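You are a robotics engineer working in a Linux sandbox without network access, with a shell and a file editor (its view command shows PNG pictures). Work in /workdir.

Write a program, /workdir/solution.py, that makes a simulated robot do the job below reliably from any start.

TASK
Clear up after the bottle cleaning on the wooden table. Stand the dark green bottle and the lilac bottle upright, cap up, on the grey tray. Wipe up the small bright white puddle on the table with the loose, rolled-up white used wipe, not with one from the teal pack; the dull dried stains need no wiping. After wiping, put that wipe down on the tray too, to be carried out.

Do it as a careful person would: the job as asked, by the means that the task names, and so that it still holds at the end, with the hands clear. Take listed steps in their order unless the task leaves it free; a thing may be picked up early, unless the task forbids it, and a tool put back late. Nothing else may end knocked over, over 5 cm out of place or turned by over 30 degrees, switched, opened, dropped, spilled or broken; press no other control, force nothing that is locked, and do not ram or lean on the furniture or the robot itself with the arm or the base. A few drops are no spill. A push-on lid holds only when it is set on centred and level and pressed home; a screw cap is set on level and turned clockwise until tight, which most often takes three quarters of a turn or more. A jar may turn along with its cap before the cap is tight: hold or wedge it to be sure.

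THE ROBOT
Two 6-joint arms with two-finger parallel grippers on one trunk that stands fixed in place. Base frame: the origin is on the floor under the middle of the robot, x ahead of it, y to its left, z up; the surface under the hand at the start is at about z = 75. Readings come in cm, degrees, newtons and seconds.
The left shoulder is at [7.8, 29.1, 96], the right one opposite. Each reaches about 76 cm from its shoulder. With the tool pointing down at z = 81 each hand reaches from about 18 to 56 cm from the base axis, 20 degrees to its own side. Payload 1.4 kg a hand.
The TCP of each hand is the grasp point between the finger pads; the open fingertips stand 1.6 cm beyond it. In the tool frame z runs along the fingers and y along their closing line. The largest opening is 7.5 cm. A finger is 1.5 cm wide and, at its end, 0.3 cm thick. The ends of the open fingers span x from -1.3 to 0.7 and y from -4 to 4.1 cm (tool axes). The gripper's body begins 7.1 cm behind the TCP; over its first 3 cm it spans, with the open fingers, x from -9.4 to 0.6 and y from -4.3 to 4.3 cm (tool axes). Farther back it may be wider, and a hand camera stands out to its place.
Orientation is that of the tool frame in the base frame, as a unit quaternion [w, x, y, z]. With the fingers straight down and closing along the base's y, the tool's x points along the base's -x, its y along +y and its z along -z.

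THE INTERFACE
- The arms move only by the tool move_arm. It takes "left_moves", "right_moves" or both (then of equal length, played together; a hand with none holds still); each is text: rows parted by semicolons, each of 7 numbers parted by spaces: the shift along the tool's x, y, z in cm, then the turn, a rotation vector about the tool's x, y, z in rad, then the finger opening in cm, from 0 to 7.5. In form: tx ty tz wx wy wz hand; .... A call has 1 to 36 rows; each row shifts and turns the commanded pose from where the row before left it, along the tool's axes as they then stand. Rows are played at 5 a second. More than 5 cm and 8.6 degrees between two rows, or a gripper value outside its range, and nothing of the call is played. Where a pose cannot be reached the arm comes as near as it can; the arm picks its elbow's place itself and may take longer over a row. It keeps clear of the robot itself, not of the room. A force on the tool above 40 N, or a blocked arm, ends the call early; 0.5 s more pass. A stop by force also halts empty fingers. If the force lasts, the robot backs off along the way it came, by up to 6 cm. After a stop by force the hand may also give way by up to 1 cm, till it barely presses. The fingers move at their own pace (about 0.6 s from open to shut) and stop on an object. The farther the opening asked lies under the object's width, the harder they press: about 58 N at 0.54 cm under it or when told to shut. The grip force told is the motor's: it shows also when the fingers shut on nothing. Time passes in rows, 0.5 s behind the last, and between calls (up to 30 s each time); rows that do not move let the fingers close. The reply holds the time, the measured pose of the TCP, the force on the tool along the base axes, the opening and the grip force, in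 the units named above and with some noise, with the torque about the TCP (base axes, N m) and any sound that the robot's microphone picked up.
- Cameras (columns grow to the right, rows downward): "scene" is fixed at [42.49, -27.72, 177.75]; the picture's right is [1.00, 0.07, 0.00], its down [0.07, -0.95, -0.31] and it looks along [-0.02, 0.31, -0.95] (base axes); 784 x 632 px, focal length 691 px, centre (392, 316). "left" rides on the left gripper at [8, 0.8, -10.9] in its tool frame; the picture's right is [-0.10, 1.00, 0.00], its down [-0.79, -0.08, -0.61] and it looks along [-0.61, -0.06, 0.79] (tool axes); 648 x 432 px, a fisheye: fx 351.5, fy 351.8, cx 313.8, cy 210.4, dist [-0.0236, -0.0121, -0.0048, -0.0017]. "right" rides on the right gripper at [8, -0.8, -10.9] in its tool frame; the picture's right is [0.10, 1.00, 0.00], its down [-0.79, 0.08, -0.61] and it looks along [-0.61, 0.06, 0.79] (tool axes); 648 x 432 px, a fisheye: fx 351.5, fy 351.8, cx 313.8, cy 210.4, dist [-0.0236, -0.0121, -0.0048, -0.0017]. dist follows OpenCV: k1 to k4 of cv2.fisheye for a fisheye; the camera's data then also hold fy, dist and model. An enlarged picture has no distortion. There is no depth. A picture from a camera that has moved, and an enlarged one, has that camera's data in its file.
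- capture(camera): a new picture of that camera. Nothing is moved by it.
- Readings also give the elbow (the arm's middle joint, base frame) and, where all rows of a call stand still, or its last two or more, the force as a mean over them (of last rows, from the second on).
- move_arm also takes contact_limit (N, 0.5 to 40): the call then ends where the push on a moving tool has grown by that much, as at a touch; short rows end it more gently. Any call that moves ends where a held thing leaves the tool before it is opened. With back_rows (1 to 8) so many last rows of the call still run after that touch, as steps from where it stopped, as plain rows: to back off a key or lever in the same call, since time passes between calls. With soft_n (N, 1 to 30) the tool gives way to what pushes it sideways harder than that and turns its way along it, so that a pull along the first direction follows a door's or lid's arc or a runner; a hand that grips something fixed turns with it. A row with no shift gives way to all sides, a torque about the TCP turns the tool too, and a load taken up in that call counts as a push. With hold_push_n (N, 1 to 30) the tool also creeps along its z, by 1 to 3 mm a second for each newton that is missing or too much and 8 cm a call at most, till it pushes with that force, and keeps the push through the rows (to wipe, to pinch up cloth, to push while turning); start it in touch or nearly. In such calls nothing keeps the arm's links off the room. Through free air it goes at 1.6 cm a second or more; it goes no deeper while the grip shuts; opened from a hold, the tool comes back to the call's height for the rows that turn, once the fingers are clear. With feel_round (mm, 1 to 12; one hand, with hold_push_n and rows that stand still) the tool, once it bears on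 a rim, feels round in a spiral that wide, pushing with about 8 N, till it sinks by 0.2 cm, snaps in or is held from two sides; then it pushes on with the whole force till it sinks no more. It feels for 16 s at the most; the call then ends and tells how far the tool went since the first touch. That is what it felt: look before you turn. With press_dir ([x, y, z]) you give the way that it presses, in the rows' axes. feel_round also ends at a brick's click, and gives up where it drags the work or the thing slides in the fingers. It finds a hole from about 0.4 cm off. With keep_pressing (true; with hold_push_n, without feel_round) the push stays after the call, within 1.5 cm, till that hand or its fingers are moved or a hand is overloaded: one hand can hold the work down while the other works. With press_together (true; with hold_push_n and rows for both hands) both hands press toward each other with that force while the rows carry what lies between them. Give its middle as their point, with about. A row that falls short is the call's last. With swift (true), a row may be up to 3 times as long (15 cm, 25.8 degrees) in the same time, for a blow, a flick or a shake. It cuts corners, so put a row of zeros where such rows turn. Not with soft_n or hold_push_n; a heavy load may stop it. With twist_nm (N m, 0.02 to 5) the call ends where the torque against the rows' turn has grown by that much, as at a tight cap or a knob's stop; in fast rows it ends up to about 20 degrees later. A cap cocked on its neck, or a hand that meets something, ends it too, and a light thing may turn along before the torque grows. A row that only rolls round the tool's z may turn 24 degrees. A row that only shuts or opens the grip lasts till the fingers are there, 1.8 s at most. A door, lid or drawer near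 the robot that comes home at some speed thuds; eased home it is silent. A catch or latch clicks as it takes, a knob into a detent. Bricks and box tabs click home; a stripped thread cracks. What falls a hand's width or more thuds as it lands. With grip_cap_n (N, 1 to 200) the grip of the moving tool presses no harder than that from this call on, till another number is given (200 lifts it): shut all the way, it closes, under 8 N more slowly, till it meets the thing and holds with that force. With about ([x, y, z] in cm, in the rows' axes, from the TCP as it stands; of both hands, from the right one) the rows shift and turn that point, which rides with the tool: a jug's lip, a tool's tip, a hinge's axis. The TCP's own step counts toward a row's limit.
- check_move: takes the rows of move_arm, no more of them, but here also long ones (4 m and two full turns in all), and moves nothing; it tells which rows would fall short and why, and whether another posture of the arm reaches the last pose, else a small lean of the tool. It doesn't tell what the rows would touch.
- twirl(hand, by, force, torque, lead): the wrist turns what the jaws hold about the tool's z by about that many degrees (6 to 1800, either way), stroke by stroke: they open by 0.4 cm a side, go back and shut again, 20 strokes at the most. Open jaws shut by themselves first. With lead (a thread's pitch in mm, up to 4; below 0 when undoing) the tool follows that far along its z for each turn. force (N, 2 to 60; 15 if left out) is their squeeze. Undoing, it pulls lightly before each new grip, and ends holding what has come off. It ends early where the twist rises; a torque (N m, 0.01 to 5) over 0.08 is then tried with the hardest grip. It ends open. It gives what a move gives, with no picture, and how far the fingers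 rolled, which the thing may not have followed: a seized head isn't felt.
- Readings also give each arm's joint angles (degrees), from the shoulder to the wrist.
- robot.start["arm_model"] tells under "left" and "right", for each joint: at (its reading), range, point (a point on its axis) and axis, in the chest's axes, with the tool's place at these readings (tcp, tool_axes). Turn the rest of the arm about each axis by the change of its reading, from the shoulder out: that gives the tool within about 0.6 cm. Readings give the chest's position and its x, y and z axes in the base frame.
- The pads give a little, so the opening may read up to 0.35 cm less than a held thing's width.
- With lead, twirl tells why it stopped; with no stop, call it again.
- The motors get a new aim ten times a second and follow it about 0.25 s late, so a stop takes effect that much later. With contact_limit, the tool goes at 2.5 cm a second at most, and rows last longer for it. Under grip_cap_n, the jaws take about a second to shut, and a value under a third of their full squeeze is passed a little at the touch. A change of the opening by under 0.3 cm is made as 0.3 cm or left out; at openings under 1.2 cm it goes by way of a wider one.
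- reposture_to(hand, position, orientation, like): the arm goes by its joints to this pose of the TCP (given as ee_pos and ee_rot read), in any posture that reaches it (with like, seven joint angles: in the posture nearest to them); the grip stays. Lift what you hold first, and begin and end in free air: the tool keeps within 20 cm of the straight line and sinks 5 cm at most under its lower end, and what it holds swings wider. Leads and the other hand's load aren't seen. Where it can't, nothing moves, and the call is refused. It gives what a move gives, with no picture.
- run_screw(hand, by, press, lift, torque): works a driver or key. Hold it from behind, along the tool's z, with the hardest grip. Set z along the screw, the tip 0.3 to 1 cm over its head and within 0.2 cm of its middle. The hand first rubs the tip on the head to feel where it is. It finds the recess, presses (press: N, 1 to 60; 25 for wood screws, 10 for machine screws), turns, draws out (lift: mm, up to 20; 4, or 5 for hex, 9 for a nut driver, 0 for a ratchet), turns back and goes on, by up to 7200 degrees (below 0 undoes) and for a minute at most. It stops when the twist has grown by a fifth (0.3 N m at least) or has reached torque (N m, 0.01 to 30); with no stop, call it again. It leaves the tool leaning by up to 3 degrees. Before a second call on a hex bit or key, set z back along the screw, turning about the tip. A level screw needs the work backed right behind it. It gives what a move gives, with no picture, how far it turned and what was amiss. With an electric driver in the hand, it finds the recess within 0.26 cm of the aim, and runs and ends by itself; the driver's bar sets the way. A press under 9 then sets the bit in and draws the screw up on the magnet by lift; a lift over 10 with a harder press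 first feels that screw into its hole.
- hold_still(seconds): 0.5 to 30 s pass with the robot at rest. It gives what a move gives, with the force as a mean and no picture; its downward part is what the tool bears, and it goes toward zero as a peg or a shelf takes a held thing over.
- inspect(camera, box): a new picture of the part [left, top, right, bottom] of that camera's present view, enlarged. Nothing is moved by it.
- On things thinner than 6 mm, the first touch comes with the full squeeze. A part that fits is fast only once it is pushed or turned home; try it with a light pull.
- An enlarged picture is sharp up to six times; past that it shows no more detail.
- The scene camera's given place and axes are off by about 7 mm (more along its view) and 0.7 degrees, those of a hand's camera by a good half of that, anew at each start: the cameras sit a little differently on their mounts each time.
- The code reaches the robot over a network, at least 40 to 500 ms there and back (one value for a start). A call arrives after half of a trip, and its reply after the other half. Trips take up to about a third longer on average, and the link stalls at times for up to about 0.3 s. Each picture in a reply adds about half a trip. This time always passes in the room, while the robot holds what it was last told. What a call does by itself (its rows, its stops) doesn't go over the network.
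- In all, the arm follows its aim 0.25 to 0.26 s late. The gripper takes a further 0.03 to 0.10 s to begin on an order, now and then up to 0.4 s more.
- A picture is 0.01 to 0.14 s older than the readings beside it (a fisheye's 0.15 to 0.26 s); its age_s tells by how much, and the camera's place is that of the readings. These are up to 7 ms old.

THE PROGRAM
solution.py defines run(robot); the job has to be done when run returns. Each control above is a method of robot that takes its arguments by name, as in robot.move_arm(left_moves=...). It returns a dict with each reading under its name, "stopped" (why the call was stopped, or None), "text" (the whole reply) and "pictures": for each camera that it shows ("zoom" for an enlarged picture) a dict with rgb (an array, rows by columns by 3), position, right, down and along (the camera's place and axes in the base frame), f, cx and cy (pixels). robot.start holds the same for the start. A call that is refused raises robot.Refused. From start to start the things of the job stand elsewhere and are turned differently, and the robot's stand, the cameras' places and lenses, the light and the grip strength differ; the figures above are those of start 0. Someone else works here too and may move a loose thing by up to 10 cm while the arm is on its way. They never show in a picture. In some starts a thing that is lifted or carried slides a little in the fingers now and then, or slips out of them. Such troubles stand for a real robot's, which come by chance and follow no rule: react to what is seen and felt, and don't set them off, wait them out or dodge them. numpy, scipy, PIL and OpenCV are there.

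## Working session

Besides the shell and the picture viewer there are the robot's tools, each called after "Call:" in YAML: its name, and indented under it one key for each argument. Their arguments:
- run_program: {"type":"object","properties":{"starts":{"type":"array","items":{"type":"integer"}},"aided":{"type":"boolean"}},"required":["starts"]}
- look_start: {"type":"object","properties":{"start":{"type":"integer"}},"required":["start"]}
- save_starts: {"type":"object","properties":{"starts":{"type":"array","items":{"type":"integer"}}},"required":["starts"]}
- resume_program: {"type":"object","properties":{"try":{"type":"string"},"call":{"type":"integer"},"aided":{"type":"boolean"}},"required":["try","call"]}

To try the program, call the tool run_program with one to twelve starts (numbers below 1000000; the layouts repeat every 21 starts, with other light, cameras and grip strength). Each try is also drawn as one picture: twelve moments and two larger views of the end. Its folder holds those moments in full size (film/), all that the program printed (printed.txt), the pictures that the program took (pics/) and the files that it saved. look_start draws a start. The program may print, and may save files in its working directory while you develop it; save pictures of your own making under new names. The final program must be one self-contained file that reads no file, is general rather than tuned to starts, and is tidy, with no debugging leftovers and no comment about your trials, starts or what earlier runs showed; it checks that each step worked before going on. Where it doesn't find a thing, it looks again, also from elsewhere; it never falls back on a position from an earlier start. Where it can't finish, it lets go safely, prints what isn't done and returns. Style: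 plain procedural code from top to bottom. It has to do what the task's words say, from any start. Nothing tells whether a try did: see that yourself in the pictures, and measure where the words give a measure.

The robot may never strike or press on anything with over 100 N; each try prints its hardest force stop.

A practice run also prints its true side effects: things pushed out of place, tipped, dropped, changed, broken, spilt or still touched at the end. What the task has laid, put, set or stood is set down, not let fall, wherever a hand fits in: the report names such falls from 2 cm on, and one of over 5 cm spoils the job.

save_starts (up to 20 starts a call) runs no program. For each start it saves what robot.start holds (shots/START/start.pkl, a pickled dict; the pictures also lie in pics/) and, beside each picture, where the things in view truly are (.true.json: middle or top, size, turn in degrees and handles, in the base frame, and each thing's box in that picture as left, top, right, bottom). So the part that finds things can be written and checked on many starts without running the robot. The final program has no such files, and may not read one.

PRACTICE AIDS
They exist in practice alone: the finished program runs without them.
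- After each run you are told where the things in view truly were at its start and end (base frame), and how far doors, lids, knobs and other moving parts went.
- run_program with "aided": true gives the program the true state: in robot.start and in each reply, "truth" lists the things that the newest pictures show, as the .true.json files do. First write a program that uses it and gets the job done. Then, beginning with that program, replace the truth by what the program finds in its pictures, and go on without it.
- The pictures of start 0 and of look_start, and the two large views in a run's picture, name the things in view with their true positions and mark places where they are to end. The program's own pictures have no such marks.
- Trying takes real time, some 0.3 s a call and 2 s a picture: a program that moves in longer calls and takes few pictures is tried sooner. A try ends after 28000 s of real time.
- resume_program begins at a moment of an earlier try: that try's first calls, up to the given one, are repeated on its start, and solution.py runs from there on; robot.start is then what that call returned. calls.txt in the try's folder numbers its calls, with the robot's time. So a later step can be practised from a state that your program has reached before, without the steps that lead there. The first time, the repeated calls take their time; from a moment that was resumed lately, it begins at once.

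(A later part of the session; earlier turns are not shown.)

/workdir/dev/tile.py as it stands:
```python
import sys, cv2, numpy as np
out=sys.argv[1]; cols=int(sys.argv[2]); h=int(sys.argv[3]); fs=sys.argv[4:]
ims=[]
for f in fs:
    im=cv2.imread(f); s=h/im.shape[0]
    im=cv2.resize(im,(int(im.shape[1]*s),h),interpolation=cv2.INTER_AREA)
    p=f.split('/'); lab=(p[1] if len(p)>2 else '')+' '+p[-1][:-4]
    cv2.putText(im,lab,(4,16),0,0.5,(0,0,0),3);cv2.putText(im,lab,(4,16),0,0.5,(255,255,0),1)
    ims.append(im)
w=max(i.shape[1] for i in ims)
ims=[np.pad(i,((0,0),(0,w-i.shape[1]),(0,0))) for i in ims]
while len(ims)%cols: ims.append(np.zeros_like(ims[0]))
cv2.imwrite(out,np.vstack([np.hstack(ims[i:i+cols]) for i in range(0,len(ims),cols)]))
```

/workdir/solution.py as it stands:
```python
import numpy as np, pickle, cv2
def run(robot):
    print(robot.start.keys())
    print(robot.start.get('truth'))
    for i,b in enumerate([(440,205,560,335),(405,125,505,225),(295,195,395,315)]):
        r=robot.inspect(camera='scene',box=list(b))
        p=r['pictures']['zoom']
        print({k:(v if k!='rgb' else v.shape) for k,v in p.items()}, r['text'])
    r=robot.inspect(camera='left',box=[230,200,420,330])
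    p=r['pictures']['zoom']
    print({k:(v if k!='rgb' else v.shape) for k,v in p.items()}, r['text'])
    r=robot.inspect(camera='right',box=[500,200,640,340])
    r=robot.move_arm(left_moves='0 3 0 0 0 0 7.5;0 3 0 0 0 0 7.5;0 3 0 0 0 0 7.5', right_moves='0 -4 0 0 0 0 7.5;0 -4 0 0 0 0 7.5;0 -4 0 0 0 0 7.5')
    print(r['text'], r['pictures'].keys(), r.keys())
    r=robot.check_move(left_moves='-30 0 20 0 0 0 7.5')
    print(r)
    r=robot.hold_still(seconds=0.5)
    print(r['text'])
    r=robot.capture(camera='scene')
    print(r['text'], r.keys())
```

View /workdir/dev/t.png

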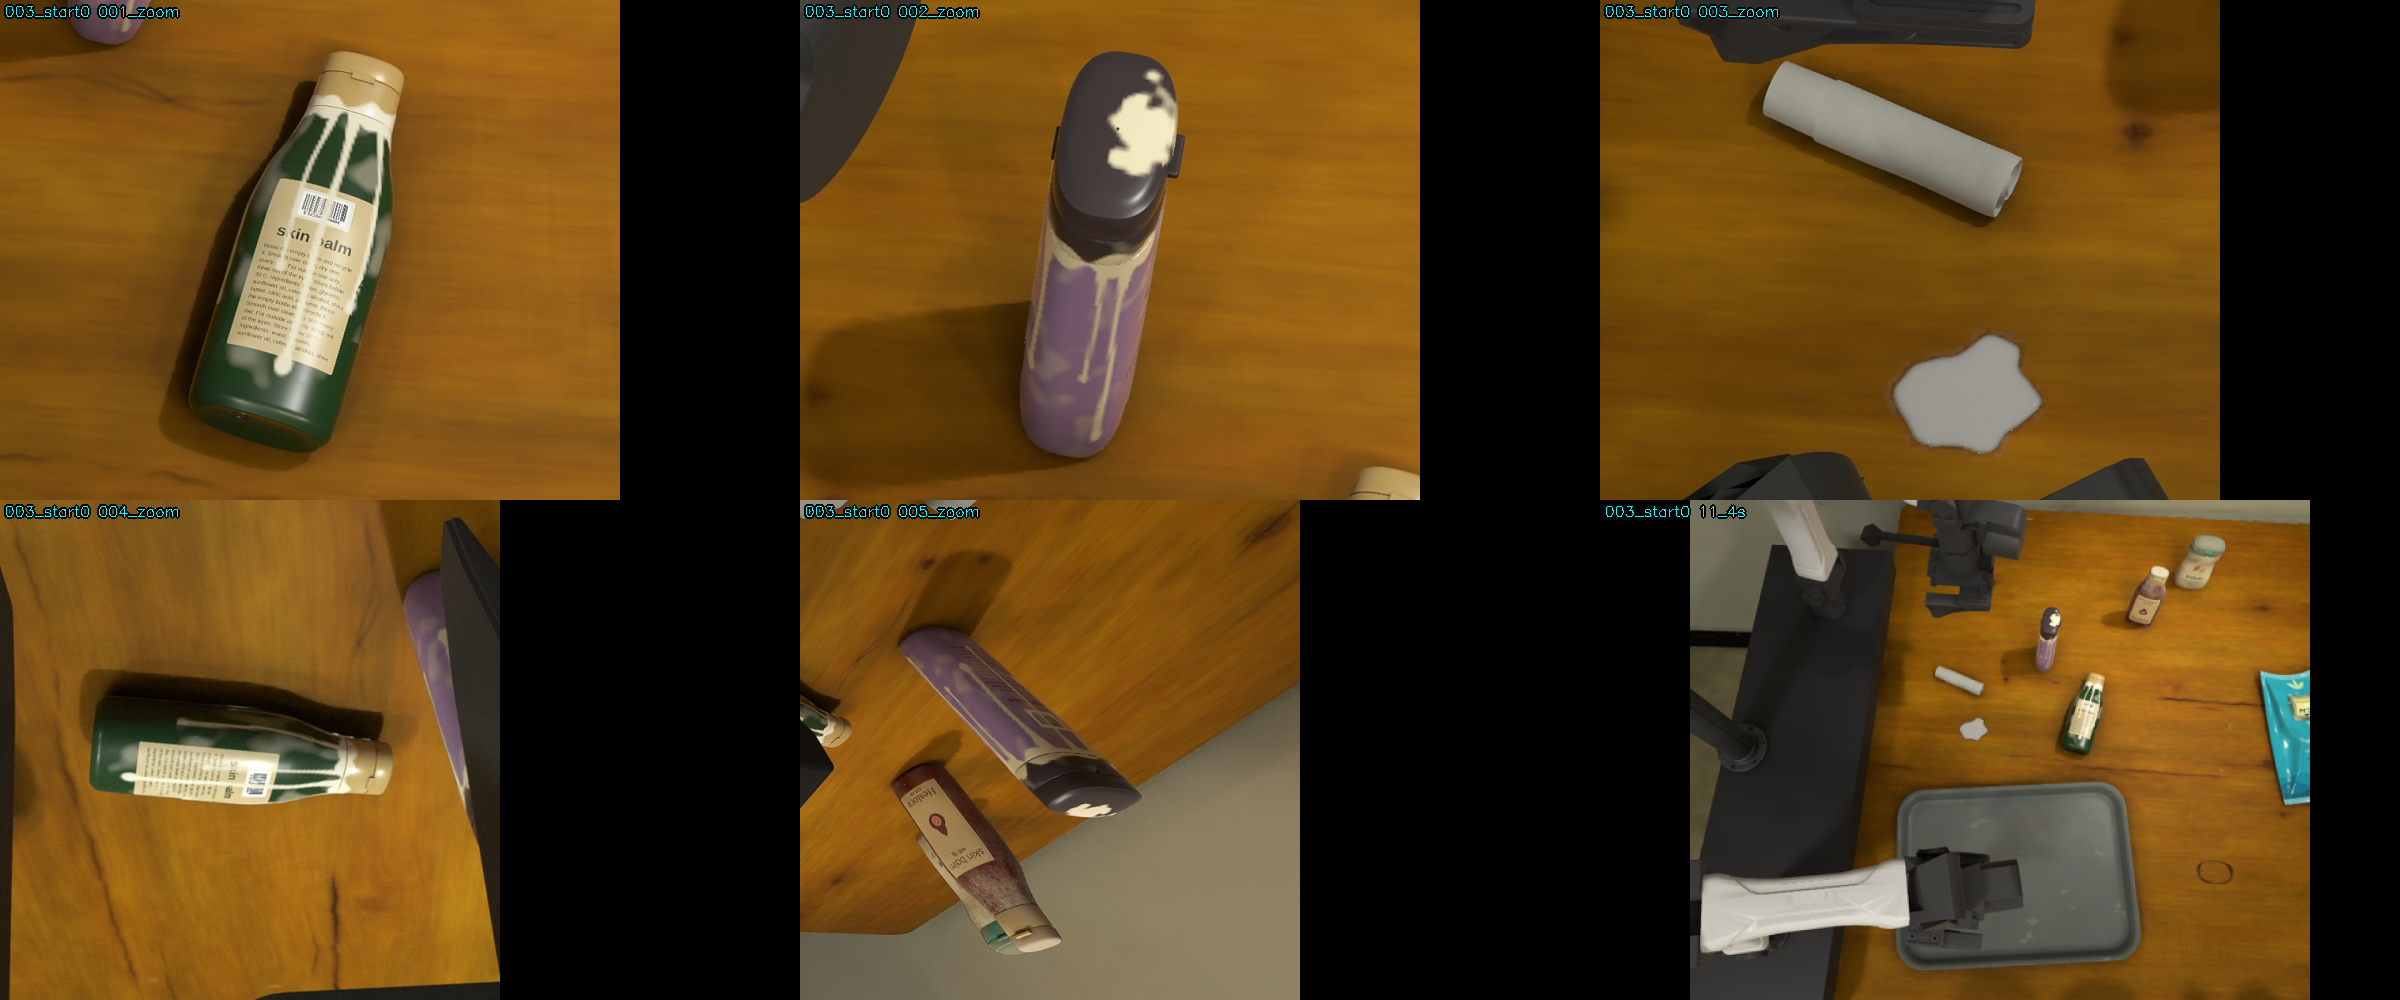

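```bash
cd /workdir
cat > dev/base.py <<'E'
import numpy as np, cv2, pickle
from scipy.spatial.transform import Rotation as Rot

SIDE = {'left': 1.0, 'right': -1.0}
UPPER, FORE, FORE_BEND, WRIST = 26.4, 25.22, 13.74, 7.39
WRIST_IN_TOOL = np.array([-4.42, 0.0, -16.63])
LOW = np.array([-148, -88, 2, -88, 2, -118.]); HIGH = np.array([173, 118, 175, 88, 178, 118.])
def rot(axis, deg):
    return Rot.from_rotvec(np.radians(deg)*np.asarray(axis,float)).as_matrix()
X,Y,Z=np.eye(3)
def pose(p,R):
    T=np.eye(4);T[:3,:3]=R;T[:3,3]=p;return T
def forward(hand,q):
    s=SIDE[hand]
    A=rot(Z,-s*q[0])
    sh=np.array([6,30*s,96.])+2*A[:,0]
    el=sh+UPPER*(A@rot(Y,q[1]))[:,2]
    wr=el+FORE*(A@rot(Y,q[1]+q[2]-FORE_BEND))[:,2]
    B=A@rot(Y,q[1]+q[2]+q[3])
    w=wr+WRIST*B[:,2]
    R=B@rot(X,-s*(q[4]-90))@rot(Z,-s*q[5])
    return pose(w-R@WRIST_IN_TOOL,R),np.array([sh,el,wr,w])
def inverse(hand,T):
    s=SIDE[hand]; R=T[:3,:3]
    w=T[:3,3]+R@WRIST_IN_TOOL-[6,30*s,96.]
    az=np.degrees(np.arctan2(w[1],w[0]))
    M=rot(Z,-az)@R
    pitch=np.degrees(np.arctan2(M[0,2],M[2,2]))%360
    side=-np.degrees(np.arcsin(np.clip(M[1,2],-1,1)))
    roll=np.degrees(np.arctan2(M[1,0],M[1,1]))
    r=np.hypot(w[0],w[1])-2-WRIST*np.sin(np.radians(pitch)); h=w[2]-WRIST*np.cos(np.radians(pitch))
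    c=(r*r+h*h-UPPER**2-FORE**2)/(2*UPPER*FORE)
    if abs(c)>1: return None
    e=np.arccos(c)
    q2=np.degrees(np.arctan2(r,h)-np.arctan2(FORE*np.sin(e),UPPER+FORE*c))
    q3=np.degrees(e)+FORE_BEND
    return np.array([-s*az,q2,q3,pitch-q2-q3,90-s*side,-s*roll])
def read_pose(r,hand):
    q=r[hand+'_ee_rot']
    return pose(r[hand+'_ee_pos'],Rot.from_quat([q[1],q[2],q[3],q[0]]).as_matrix())
def read_q(r,hand):
    return np.delete(np.array(r[hand+'_joint angles'],float),2)
def rows_between(Ts,grip):
    out=[]
    for a,b in zip(Ts[:-1],Ts[1:]):
        D=np.linalg.inv(a)@b
        out.append(' '.join('%.4f'%v for v in [*D[:3,3],*Rot.from_matrix(D[:3,:3]).as_rotvec(),grip]))
    return out
def between(A,B,t):
    rv=Rot.from_matrix(A[:3,:3].T@B[:3,:3]).as_rotvec()
    return pose(A[:3,3]+t*(B[:3,3]-A[:3,3]),A[:3,:3]@Rot.from_rotvec(t*rv).as_matrix())
def line(A,B,step=3.,turn=7.):
    ang=np.degrees(Rot.from_matrix(A[:3,:3].T@B[:3,:3]).magnitude())
    n=int(max(1,np.ceil(max(np.linalg.norm(B[:3,3]-A[:3,3])/step,ang/turn))))
    return [between(A,B,t) for t in np.linspace(0,1,n+1)]
def play(robot,hand,Ts,grip,**kw):
    rows=rows_between(Ts,grip)
    for i in range(0,len(rows),36):
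        r=robot.move_arm(**{hand+'_moves':';'.join(rows[i:i+36])},**kw)
        if r['stopped']: print('STOP',r['stopped']); break
    return r
def goto(robot,r,hand,T,grip,step=3.,**kw):
    return play(robot,hand,line(read_pose(r,hand),T,step),grip,**kw)
def goto_q(robot,r,hand,q,grip):
    q0=read_q(r,hand); q=np.array(q,float)
    n=int(max(2,np.ceil(np.abs(q-q0).max()/3.5),np.abs(q-q0).sum()/9))
    return play(robot,hand,[forward(hand,q0+t*(q-q0))[0] for t in np.linspace(0,1,n+1)],grip)
def down(yaw=0,pitch=0,roll=0):
    return rot(Z,yaw)@rot(Y,180-pitch)@rot(X,roll)
def keep(name,r):
    pickle.dump({k:v for k,v in r.items()},open(name+'.pkl','wb'))
E
cat > dev/t1.py <<'E'
import sys; sys.path.insert(0,'dev')
from base import *
for s in [0,1,4,9,16,21]:
    st=pickle.load(open(f'shots/{s}/start.pkl','rb'))
    for h in SIDE:
        q=np.delete(st['arm_model'][h]['at'],2); T,_=forward(h,q); Tm=read_pose(st,h)
        print(s,h,q,(T[:3,3]-Tm[:3,3]).round(2),np.degrees(Rot.from_matrix(T[:3,:3]@Tm[:3,:3].T).as_rotvec()).round(1),(inverse(h,T)-q).round(2))
# generic PoE check
st=pickle.load(open(f'shots/0/start.pkl','rb'))
for h in SIDE:
    m=st['arm_model'][h]; q=np.array([10,30,70,20,60,-50.]); d=np.insert(q,2,0)-m['at']
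    T=pose(m['tcp'],np.array(m['tool_axes']).T)
    for i in range(6,-1,-1):
        R=rot(m['axis'][i],d[i]); p=np.array(m['point'][i]); T=pose(p-R@p,R)@T
    T[2,3]+=96
    print((T-forward(h,q)[0]).round(2), inverse(h,T).round(1))
E
python3 dev/t1.py
```

```text
0 left [26.47  7.96 92.53 79.42 89.67 26.57] [-0.02  0.01  0.  ] [-0.1 -0.  -0. ] [-0.  0. -0.  0.  0.  0.]
0 right [31.39 16.15 91.63 71.93 89.5  31.18] [-0.04  0.   -0.02] [ 0.  0. -0.] [-0.  0. -0.  0.  0. -0.]
1 left [ 9.3   4.04 95.56 79.73 89.54  9.18] [-0.02  0.01  0.  ] [ 0. -0. -0.] [-0. -0.  0. -0.  0. -0.]
1 right [44.95 18.97 76.55 84.35 89.91 44.47] [-0.04 -0.01 -0.01] [-0.1 -0.   0. ] [ 0.  0. -0.  0.  0.  0.]
4 left [-36.78   4.14  92.38  83.11  90.62 -36.67] [-0.03 -0.01  0.01] [ 0. -0. -0.] [-0. -0.  0. -0.  0. -0.]
4 right [41.   11.05 83.53 85.12 90.33 40.89] [-0.02 -0.    0.01] [ 0.1 -0.1 -0. ] [-0. -0.  0. -0.  0. -0.]
9 left [30.07 13.85 94.46 71.35 89.79 29.84] [-0. -0. -0.] [-0.  0. -0.] [-0. -0.  0. -0.  0.  0.]
9 right [33.44 19.68 86.98 73.26 90.33 33.22] [-0.03  0.    0.02] [-0. -0. -0.] [ 0.  0.  0. -0.  0.  0.]
16 left [-13.    -4.3  107.79  76.55  90.25 -13.6 ] [-0.04  0.02  0.01] [ 0. -0. -0.] [-0. -0.  0.  0.  0. -0.]
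16 right [48.83 26.31 77.6  75.93 89.51 48.64] [-0.02 -0.    0.  ] [-0.  -0.1 -0. ] [ 0. -0.  0. -0.  0.  0.]
21 left [-39.89   4.17  93.42  82.01  90.6  -39.78] [-0.02  0.01 -0.  ] [ 0. -0. -0.] [ 0.  0.  0. -0.  0.  0.]
21 right [44.33 17.65 80.53 81.61 90.16 44.29] [-0.02 -0.    0.  ] [0.  0.1 0. ] [ 0.  0.  0. -0.  0.  0.]
[[ 0.    0.   -0.   -0.  ]
 [ 0.   -0.   -0.   -0.02]
 [ 0.    0.   -0.    0.01]
 [ 0.    0.    0.    0.  ]] [ 10.  30.  70.  20.  60. -50.]
[[ 0.   -0.   -0.    0.01]
 [ 0.    0.    0.    0.  ]
 [-0.    0.    0.    0.03]
 [ 0.    0.    0.    0.  ]] [ 10.   30.   69.9  20.1  60.  -50. ]
```

```bash
cd /workdir; cat > dev/e1.py <<'E'
def run(robot):
    r=robot.start
    r=goto_q(robot,r,'right',[-40,-10,100,85,90,0],7.5)
    r=goto_q(robot,r,'left',[-40,-10,100,85,90,0],7.5)
    keep('scene',robot.capture(camera='scene'))
    P=[([35,15,100],down(0)),([35,15,88],down(-20)),([48,5,92],down(-90,0,0)),([50,0,92],down(-30,30)),([52,-5,88],down(-40,60)),([35,10,95],down(60)),([35,15,100],down(0))]
    for i,(p,R) in enumerate(P):
        T=pose(p,R); print(i,inverse('left',T))
        r=goto(robot,r,'left',T,7.5)
        r=robot.hold_still(seconds=0.5)
        print(np.round(read_pose(r,'left')[:3,3]-p,2), np.degrees(Rot.from_matrix(read_pose(r,'left')[:3,:3]@R.T).as_rotvec()).round(1), r['left_ft_force'])
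        c=robot.capture(camera='left'); r['pictures']=c['pictures']; keep('h%d'%i,r)
    for i,(R,g) in enumerate([(down(-30,90),7.5),(down(-30,90),0),(down(-30,90)@rot(Z,90),7.5),(down(-30,90)@rot(Z,-90),3)]):
        T=pose([58,-5,105],R); print(inverse('left',T))
        r=goto(robot,r,'left',T,g)
        r=robot.hold_still(seconds=1)
        c=robot.inspect(camera='scene',box=[250,130,650,450]); r['pictures']=c['pictures']
        c=robot.capture(camera='left'); r['pictures'].update(c['pictures']); keep('g%d'%i,r)
E
cat dev/base.py dev/e1.py > solution.py
```

```text
(no output)
```

Call:
run_program:
  starts: [0]

```text
start 0: the program ran to its end; ended at 61 s after 40 calls; force stops 0; side effects: none; picture: runs/004_start0/film.png
truly, at the start (base frame, cm): dark green bottle middle [57.3, 14.1, 77.0], turned 166.0 degrees; tray top [45.1, -17.4, 75.4], turned -174.0 degrees; lilac bottle middle [48.8, 26.8, 82.3], turned 83.0 degrees; used wet wipe middle [32.0, 20.2, 75.9], its own corners [[27.1, 21.9, 76.6], [28.8, 20.8, 76.5], [29.5, 22.0, 75.1], [27.2, 23.1, 75.4]], 11% lying open; lilac bottle's flip lid middle [48.8, 26.8, 89.9], turned to -0.0 degrees (shut 0.0, open 150.0); bottle tray middle [45.1, -17.4, 76.1], turned -174.0 degrees; dark green bottle's flip lid middle [59.4, 22.1, 77.0], turned to -0.0 degrees (shut 0.0, open 150.0)
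truly, at the end (base frame, cm): dark green bottle middle [57.3, 14.1, 77.0], turned 166.0 degrees; tray top [45.1, -17.4, 75.4], turned -174.0 degrees; lilac bottle middle [48.8, 26.8, 82.3], turned 83.0 degrees; used wet wipe middle [32.0, 20.2, 75.9], its own corners [[27.1, 21.9, 76.6], [28.8, 20.8, 76.5], [29.5, 22.0, 75.1], [27.2, 23.1, 75.4]], 11% lying open; bottle tray middle [45.1, -17.4, 76.1], turned -174.0 degrees; lilac bottle's flip lid middle [48.8, 26.8, 89.9], turned to -0.0 degrees (shut 0.0, open 150.0); small trash bin middle [53.0, -50.0, 83.1], turned -60.0 degrees; dark green bottle's flip lid middle [59.4, 22.1, 77.0], turned to -0.0 degrees (shut 0.0, open 150.0)
truly, parts that move: lilac bottle's flip lid turns from 0 (shut) to 150 (open) degrees: -0 at the start, -0 to -0 on the way, -0 at the end; dark green bottle's flip lid turns from 0 (shut) to 150 (open) degrees: -0 at the start, -0 to -0 on the way, -0 at the end; dark red bottle's flip lid turns from 0 (shut) to 150 (open) degrees: -0 at the start, -0 to -0 on the way, -0 at the end
0 [24.17211837 21.43668053 74.44931085 84.11400862 90.         24.17211837]
[-0.24  0.02  0.48] [-0.3 -0.5  0.5] [-4.3, 2.6, -2.4]
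1 [26.47512587 24.85881259 97.21721893 57.92396849 90.          6.47512587]
[-0.06 -0.28  0.33] [-0.2 -0.2  0.2] [0.6, 0.2, 2.5]
2 None
[-2.1   1.73 -1.12] [-0.2  0.2 11.1] [-6.1, 4.2, -1.6]
3 [34.68084767 42.62557339 62.04074329 45.41649993 92.33847044  4.05598688]
[-0.22  0.12 -0.87] [ 0.6  1.2 -1. ] [4.3, -2.1, 0.8]
4 [ 36.53621313  36.77321272  98.80414765 -15.53197526  87.00072986
  -1.73347729]
[0.32 0.01 0.87] [-0.7 -0.9  0.9] [2.0, -0.2, 0.7]
5 [27.39195444 17.68847399 90.90059449 71.41093152 90.         87.39195444]
[ 0.1  -0.25 -0.51] [ 0.5 -0.4 -0.9] [3.2, -1.7, 1.0]
6 [24.17211837 21.43668053 74.44931085 84.11400862 90.         24.17211837]
[-0.46  0.11  0.51] [-0.1  0.2  0.6] [-4.2, 1.3, -1.4]
[ 3.53650463e+01  3.02642688e+01  9.53150024e+01 -3.55792712e+01
  9.53650463e+01 -1.19477356e-15]
[ 3.53650463e+01  3.02642688e+01  9.53150024e+01 -3.55792712e+01
  9.53650463e+01 -1.19477356e-15]
[ 40.76911991  35.68438328  97.61901612 -43.3033994  100.76911991
 -90.        ]
[ 29.86380984  34.13394788 100.24299735 -44.37694524  89.86380984
  90.        ]
```

```bash
cd /workdir; ls runs/004_start0 runs/004_start0/pics; python3 dev/tile.py dev/t.png 2 632 runs/004_start0/pics/*zoom.png;  python3 dev/tile.py dev/t2.png 4 330 runs/004_start0/pics/0[0-9][1-9]_left.png runs/004_start0/pics/0[1-9]0_left.png
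```

```text
runs/004_start0:
calls.txt
film
film.png
g0.pkl
g1.pkl
g2.pkl
g3.pkl
h0.pkl
h1.pkl
h2.pkl
h3.pkl
h4.pkl
h5.pkl
h6.pkl
pics
printed.txt
scene.pkl
solution.py

runs/004_start0/pics:
000_left.json
000_left.png
000_right.json
000_right.png
000_scene.json
000_scene.png
004_scene.json
004_scene.png
007_left.json
007_left.png
011_left.json
011_left.png
015_left.json
015_left.png
018_left.json
018_left.png
022_left.json
022_left.png
026_left.json
026_left.png
030_left.json
030_left.png
034_zoom.json
034_zoom.png
035_left.json
035_left.png
038_zoom.json
038_zoom.png
039_left.json
039_left.png
043_zoom.json
043_zoom.png
044_left.json
044_left.png
048_zoom.json
048_zoom.png
049_left.json
049_left.png
```

View /workdir/dev/t.png

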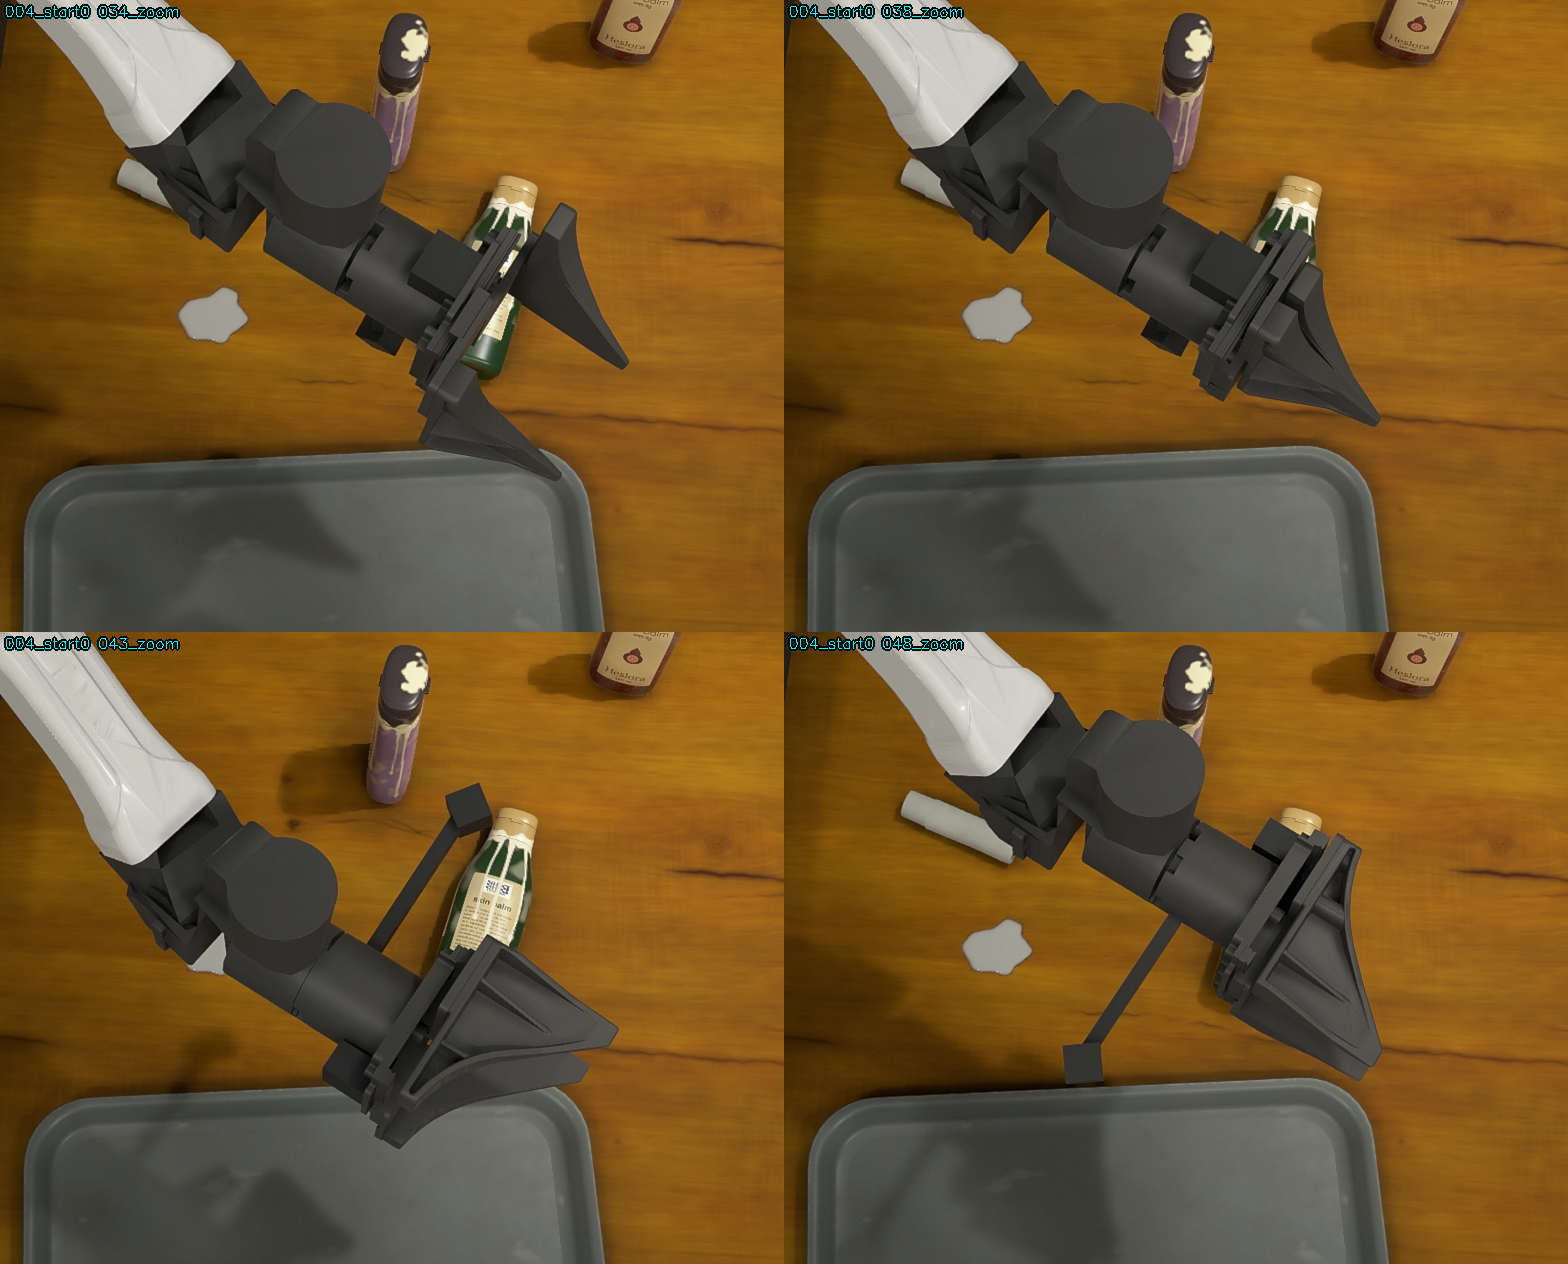

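View /workdir/dev/t2.png

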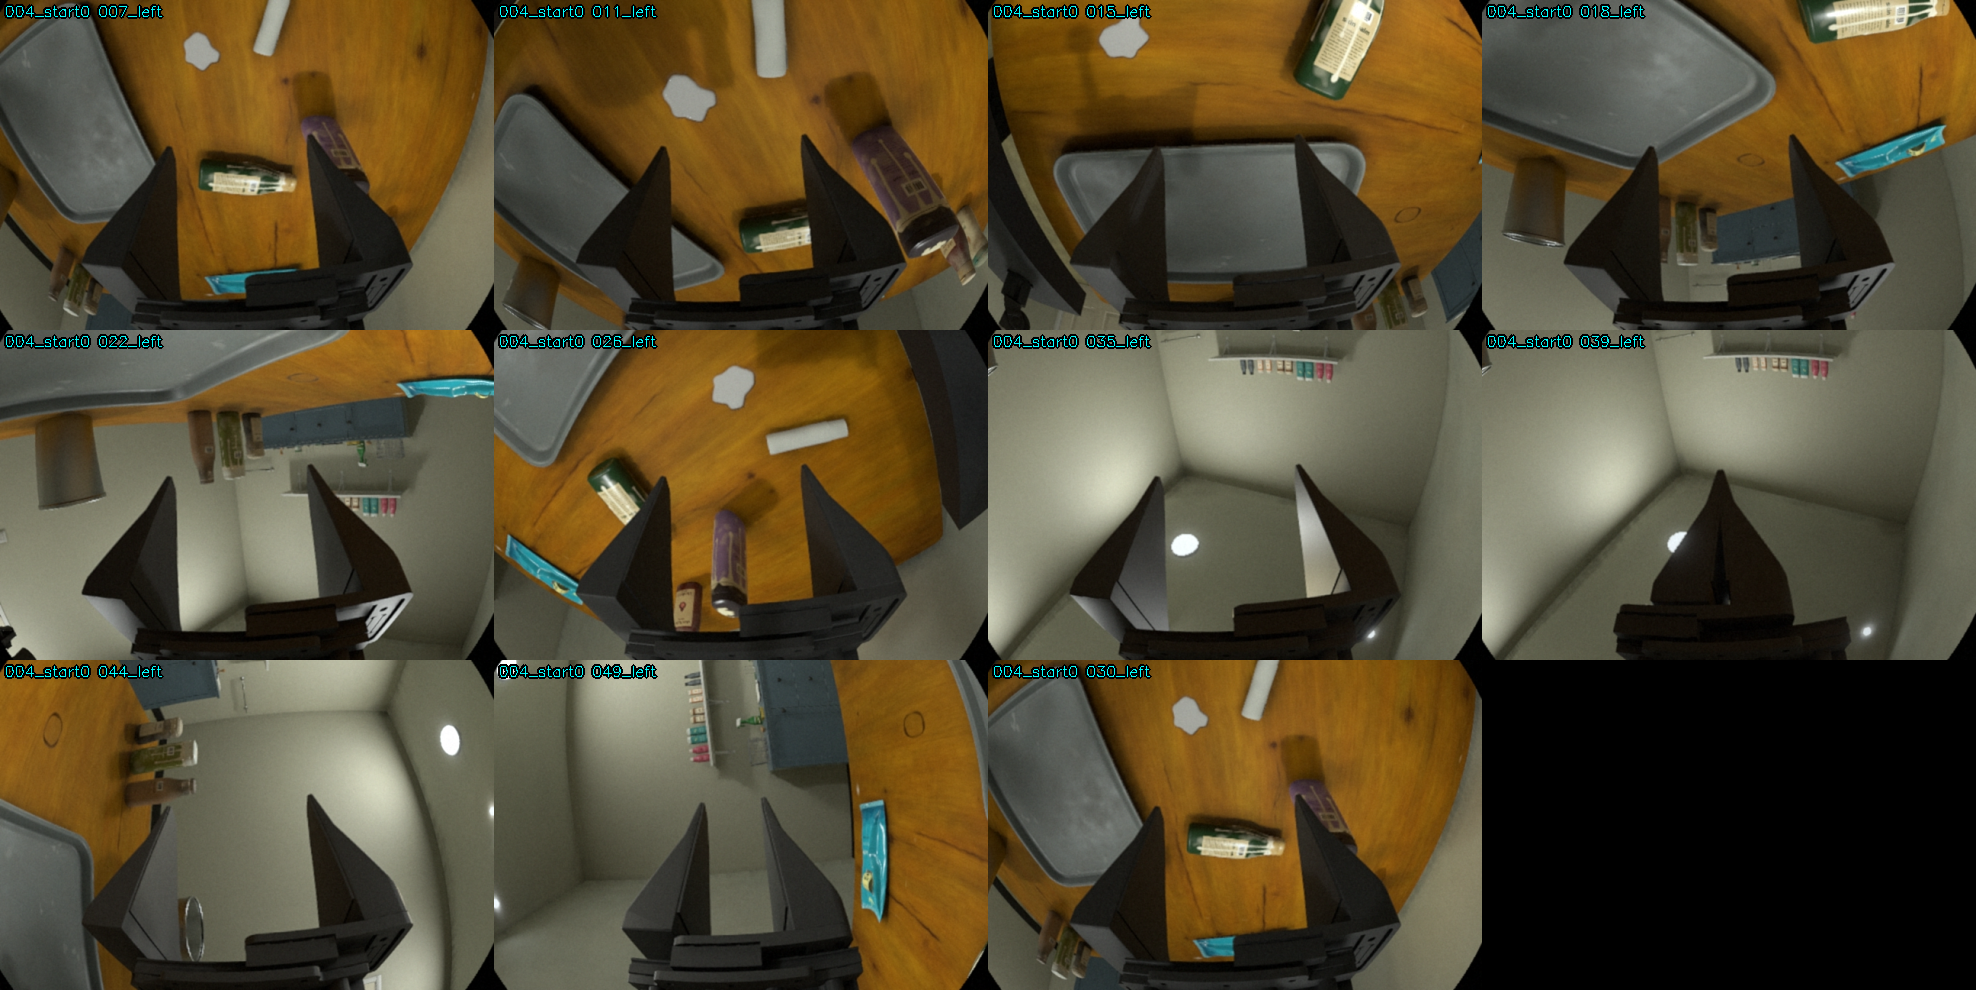

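```bash
cd /workdir; cat > dev/cam.py <<'E'
import numpy as np, cv2
from scipy.spatial.transform import Rotation as Rot
from scipy.optimize import least_squares
TABLE=75.0
def camera_pose(pic):
    T=np.eye(4); T[:3,:3]=Rot.from_matrix(np.array([pic['right'],pic['down'],pic['along']]).T).as_matrix(); T[:3,3]=pic['position']; return T
def project(pic,P,C=None):
    C=camera_pose(pic) if C is None else C
    c=(np.asarray(P,float)-C[:3,3])@C[:3,:3]
    if 'dist' in pic:
        r=np.hypot(c[...,0],c[...,1])+1e-9; t=np.minimum(np.arctan2(r,c[...,2]),1.3); k=pic['dist']; t2=t*t
        s=t*(1+t2*(k[0]+t2*(k[1]+t2*(k[2]+t2*k[3]))))/r
    else: s=1/np.maximum(c[...,2],1e-3)
    return np.stack([pic['cx']+pic['f']*s*c[...,0],pic['cy']+pic.get('fy',pic['f'])*s*c[...,1]],-1)
def rays(pic,uv,C=None):
    C=camera_pose(pic) if C is None else C
    uv=np.asarray(uv,float); x=(uv[...,0]-pic['cx'])/pic['f']; y=(uv[...,1]-pic['cy'])/pic.get('fy',pic['f'])
    if 'dist' in pic:
        d=np.hypot(x,y)+1e-9; t=d.copy(); k=pic['dist']
        for _ in range(8):
            t2=t*t; t=d/(1+t2*(k[0]+t2*(k[1]+t2*(k[2]+t2*k[3]))))
        v=np.stack([x/d*np.sin(t),y/d*np.sin(t),np.cos(t)],-1)
    else: v=np.stack([x,y,np.ones_like(x)],-1)
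    return v@C[:3,:3].T
def on_plane(pic,uv,z,C=None):
    C=camera_pose(pic) if C is None else C
    d=rays(pic,uv,C); return C[:3,3]+d*((z-C[2,3])/d[...,2])[...,None]
E
cat > dev/t2.py <<'E'
import sys; sys.path.insert(0,'dev')
from base import *; from cam import *
ims=[]
for n,plane in [('g2','xz'),('g0','yz')]:
    r=pickle.load(open(f'runs/004_start0/{n}.pkl','rb')); T=read_pose(r,'left'); pic=r['pictures']['zoom']
    a,b=np.meshgrid(np.arange(-14,12,.04),np.arange(-30,4,.04))
    P=np.stack([a,0*a+(3.75 if T[2,1]>0 else -3.75),b],-1) if plane=='xz' else np.stack([0*a-3,a,b],-1)
    uv=project(pic,P@T[:3,:3].T+T[:3,3]).astype(np.float32)
    im=cv2.remap(pic['rgb'][:,:,::-1].copy(),uv[...,0],uv[...,1],1); im=np.clip(im*1.5,0,255).astype(np.uint8)
    for v in range(-14,12,2): cv2.line(im,(int((v+14)*25),0),(int((v+14)*25),2000),(255,255,0) if v else (0,0,255),1)
    for v in range(-30,4,2): cv2.line(im,(0,int((v+30)*25)),(2000,int((v+30)*25)),(255,255,0) if v else (0,0,255),1)
    ims.append(im)
cv2.imwrite('dev/t.png',np.hstack(ims))
sc=pickle.load(open('runs/004_start0/scene.pkl','rb'))['pictures']['scene']
gx,gy=np.meshgrid(np.arange(15,85,.15),np.arange(55,-25,-.15)); G=np.stack([gx,gy,0*gx+75],-1)
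ims=[]
for pic in [sc]+[pickle.load(open(f'runs/004_start0/h{i}.pkl','rb'))['pictures']['left'] for i in (0,5)]:
    uv=project(pic,G).astype(np.float32); im=cv2.remap(pic['rgb'][:,:,::-1].copy(),uv[...,0],uv[...,1],1)
    g=np.log(im[...,1:].astype(np.float32).sum(-1)+10); hp=cv2.GaussianBlur(g,(0,0),1.2)-cv2.GaussianBlur(g,(0,0),6)
    ims.append(np.vstack([im,np.repeat(np.clip(128+hp*1800,0,255).astype(np.uint8)[...,None],3,-1)]))
cv2.imwrite('dev/t2.png',np.hstack(ims))
E
python3 dev/t2.py
```

```text
(no output)
```

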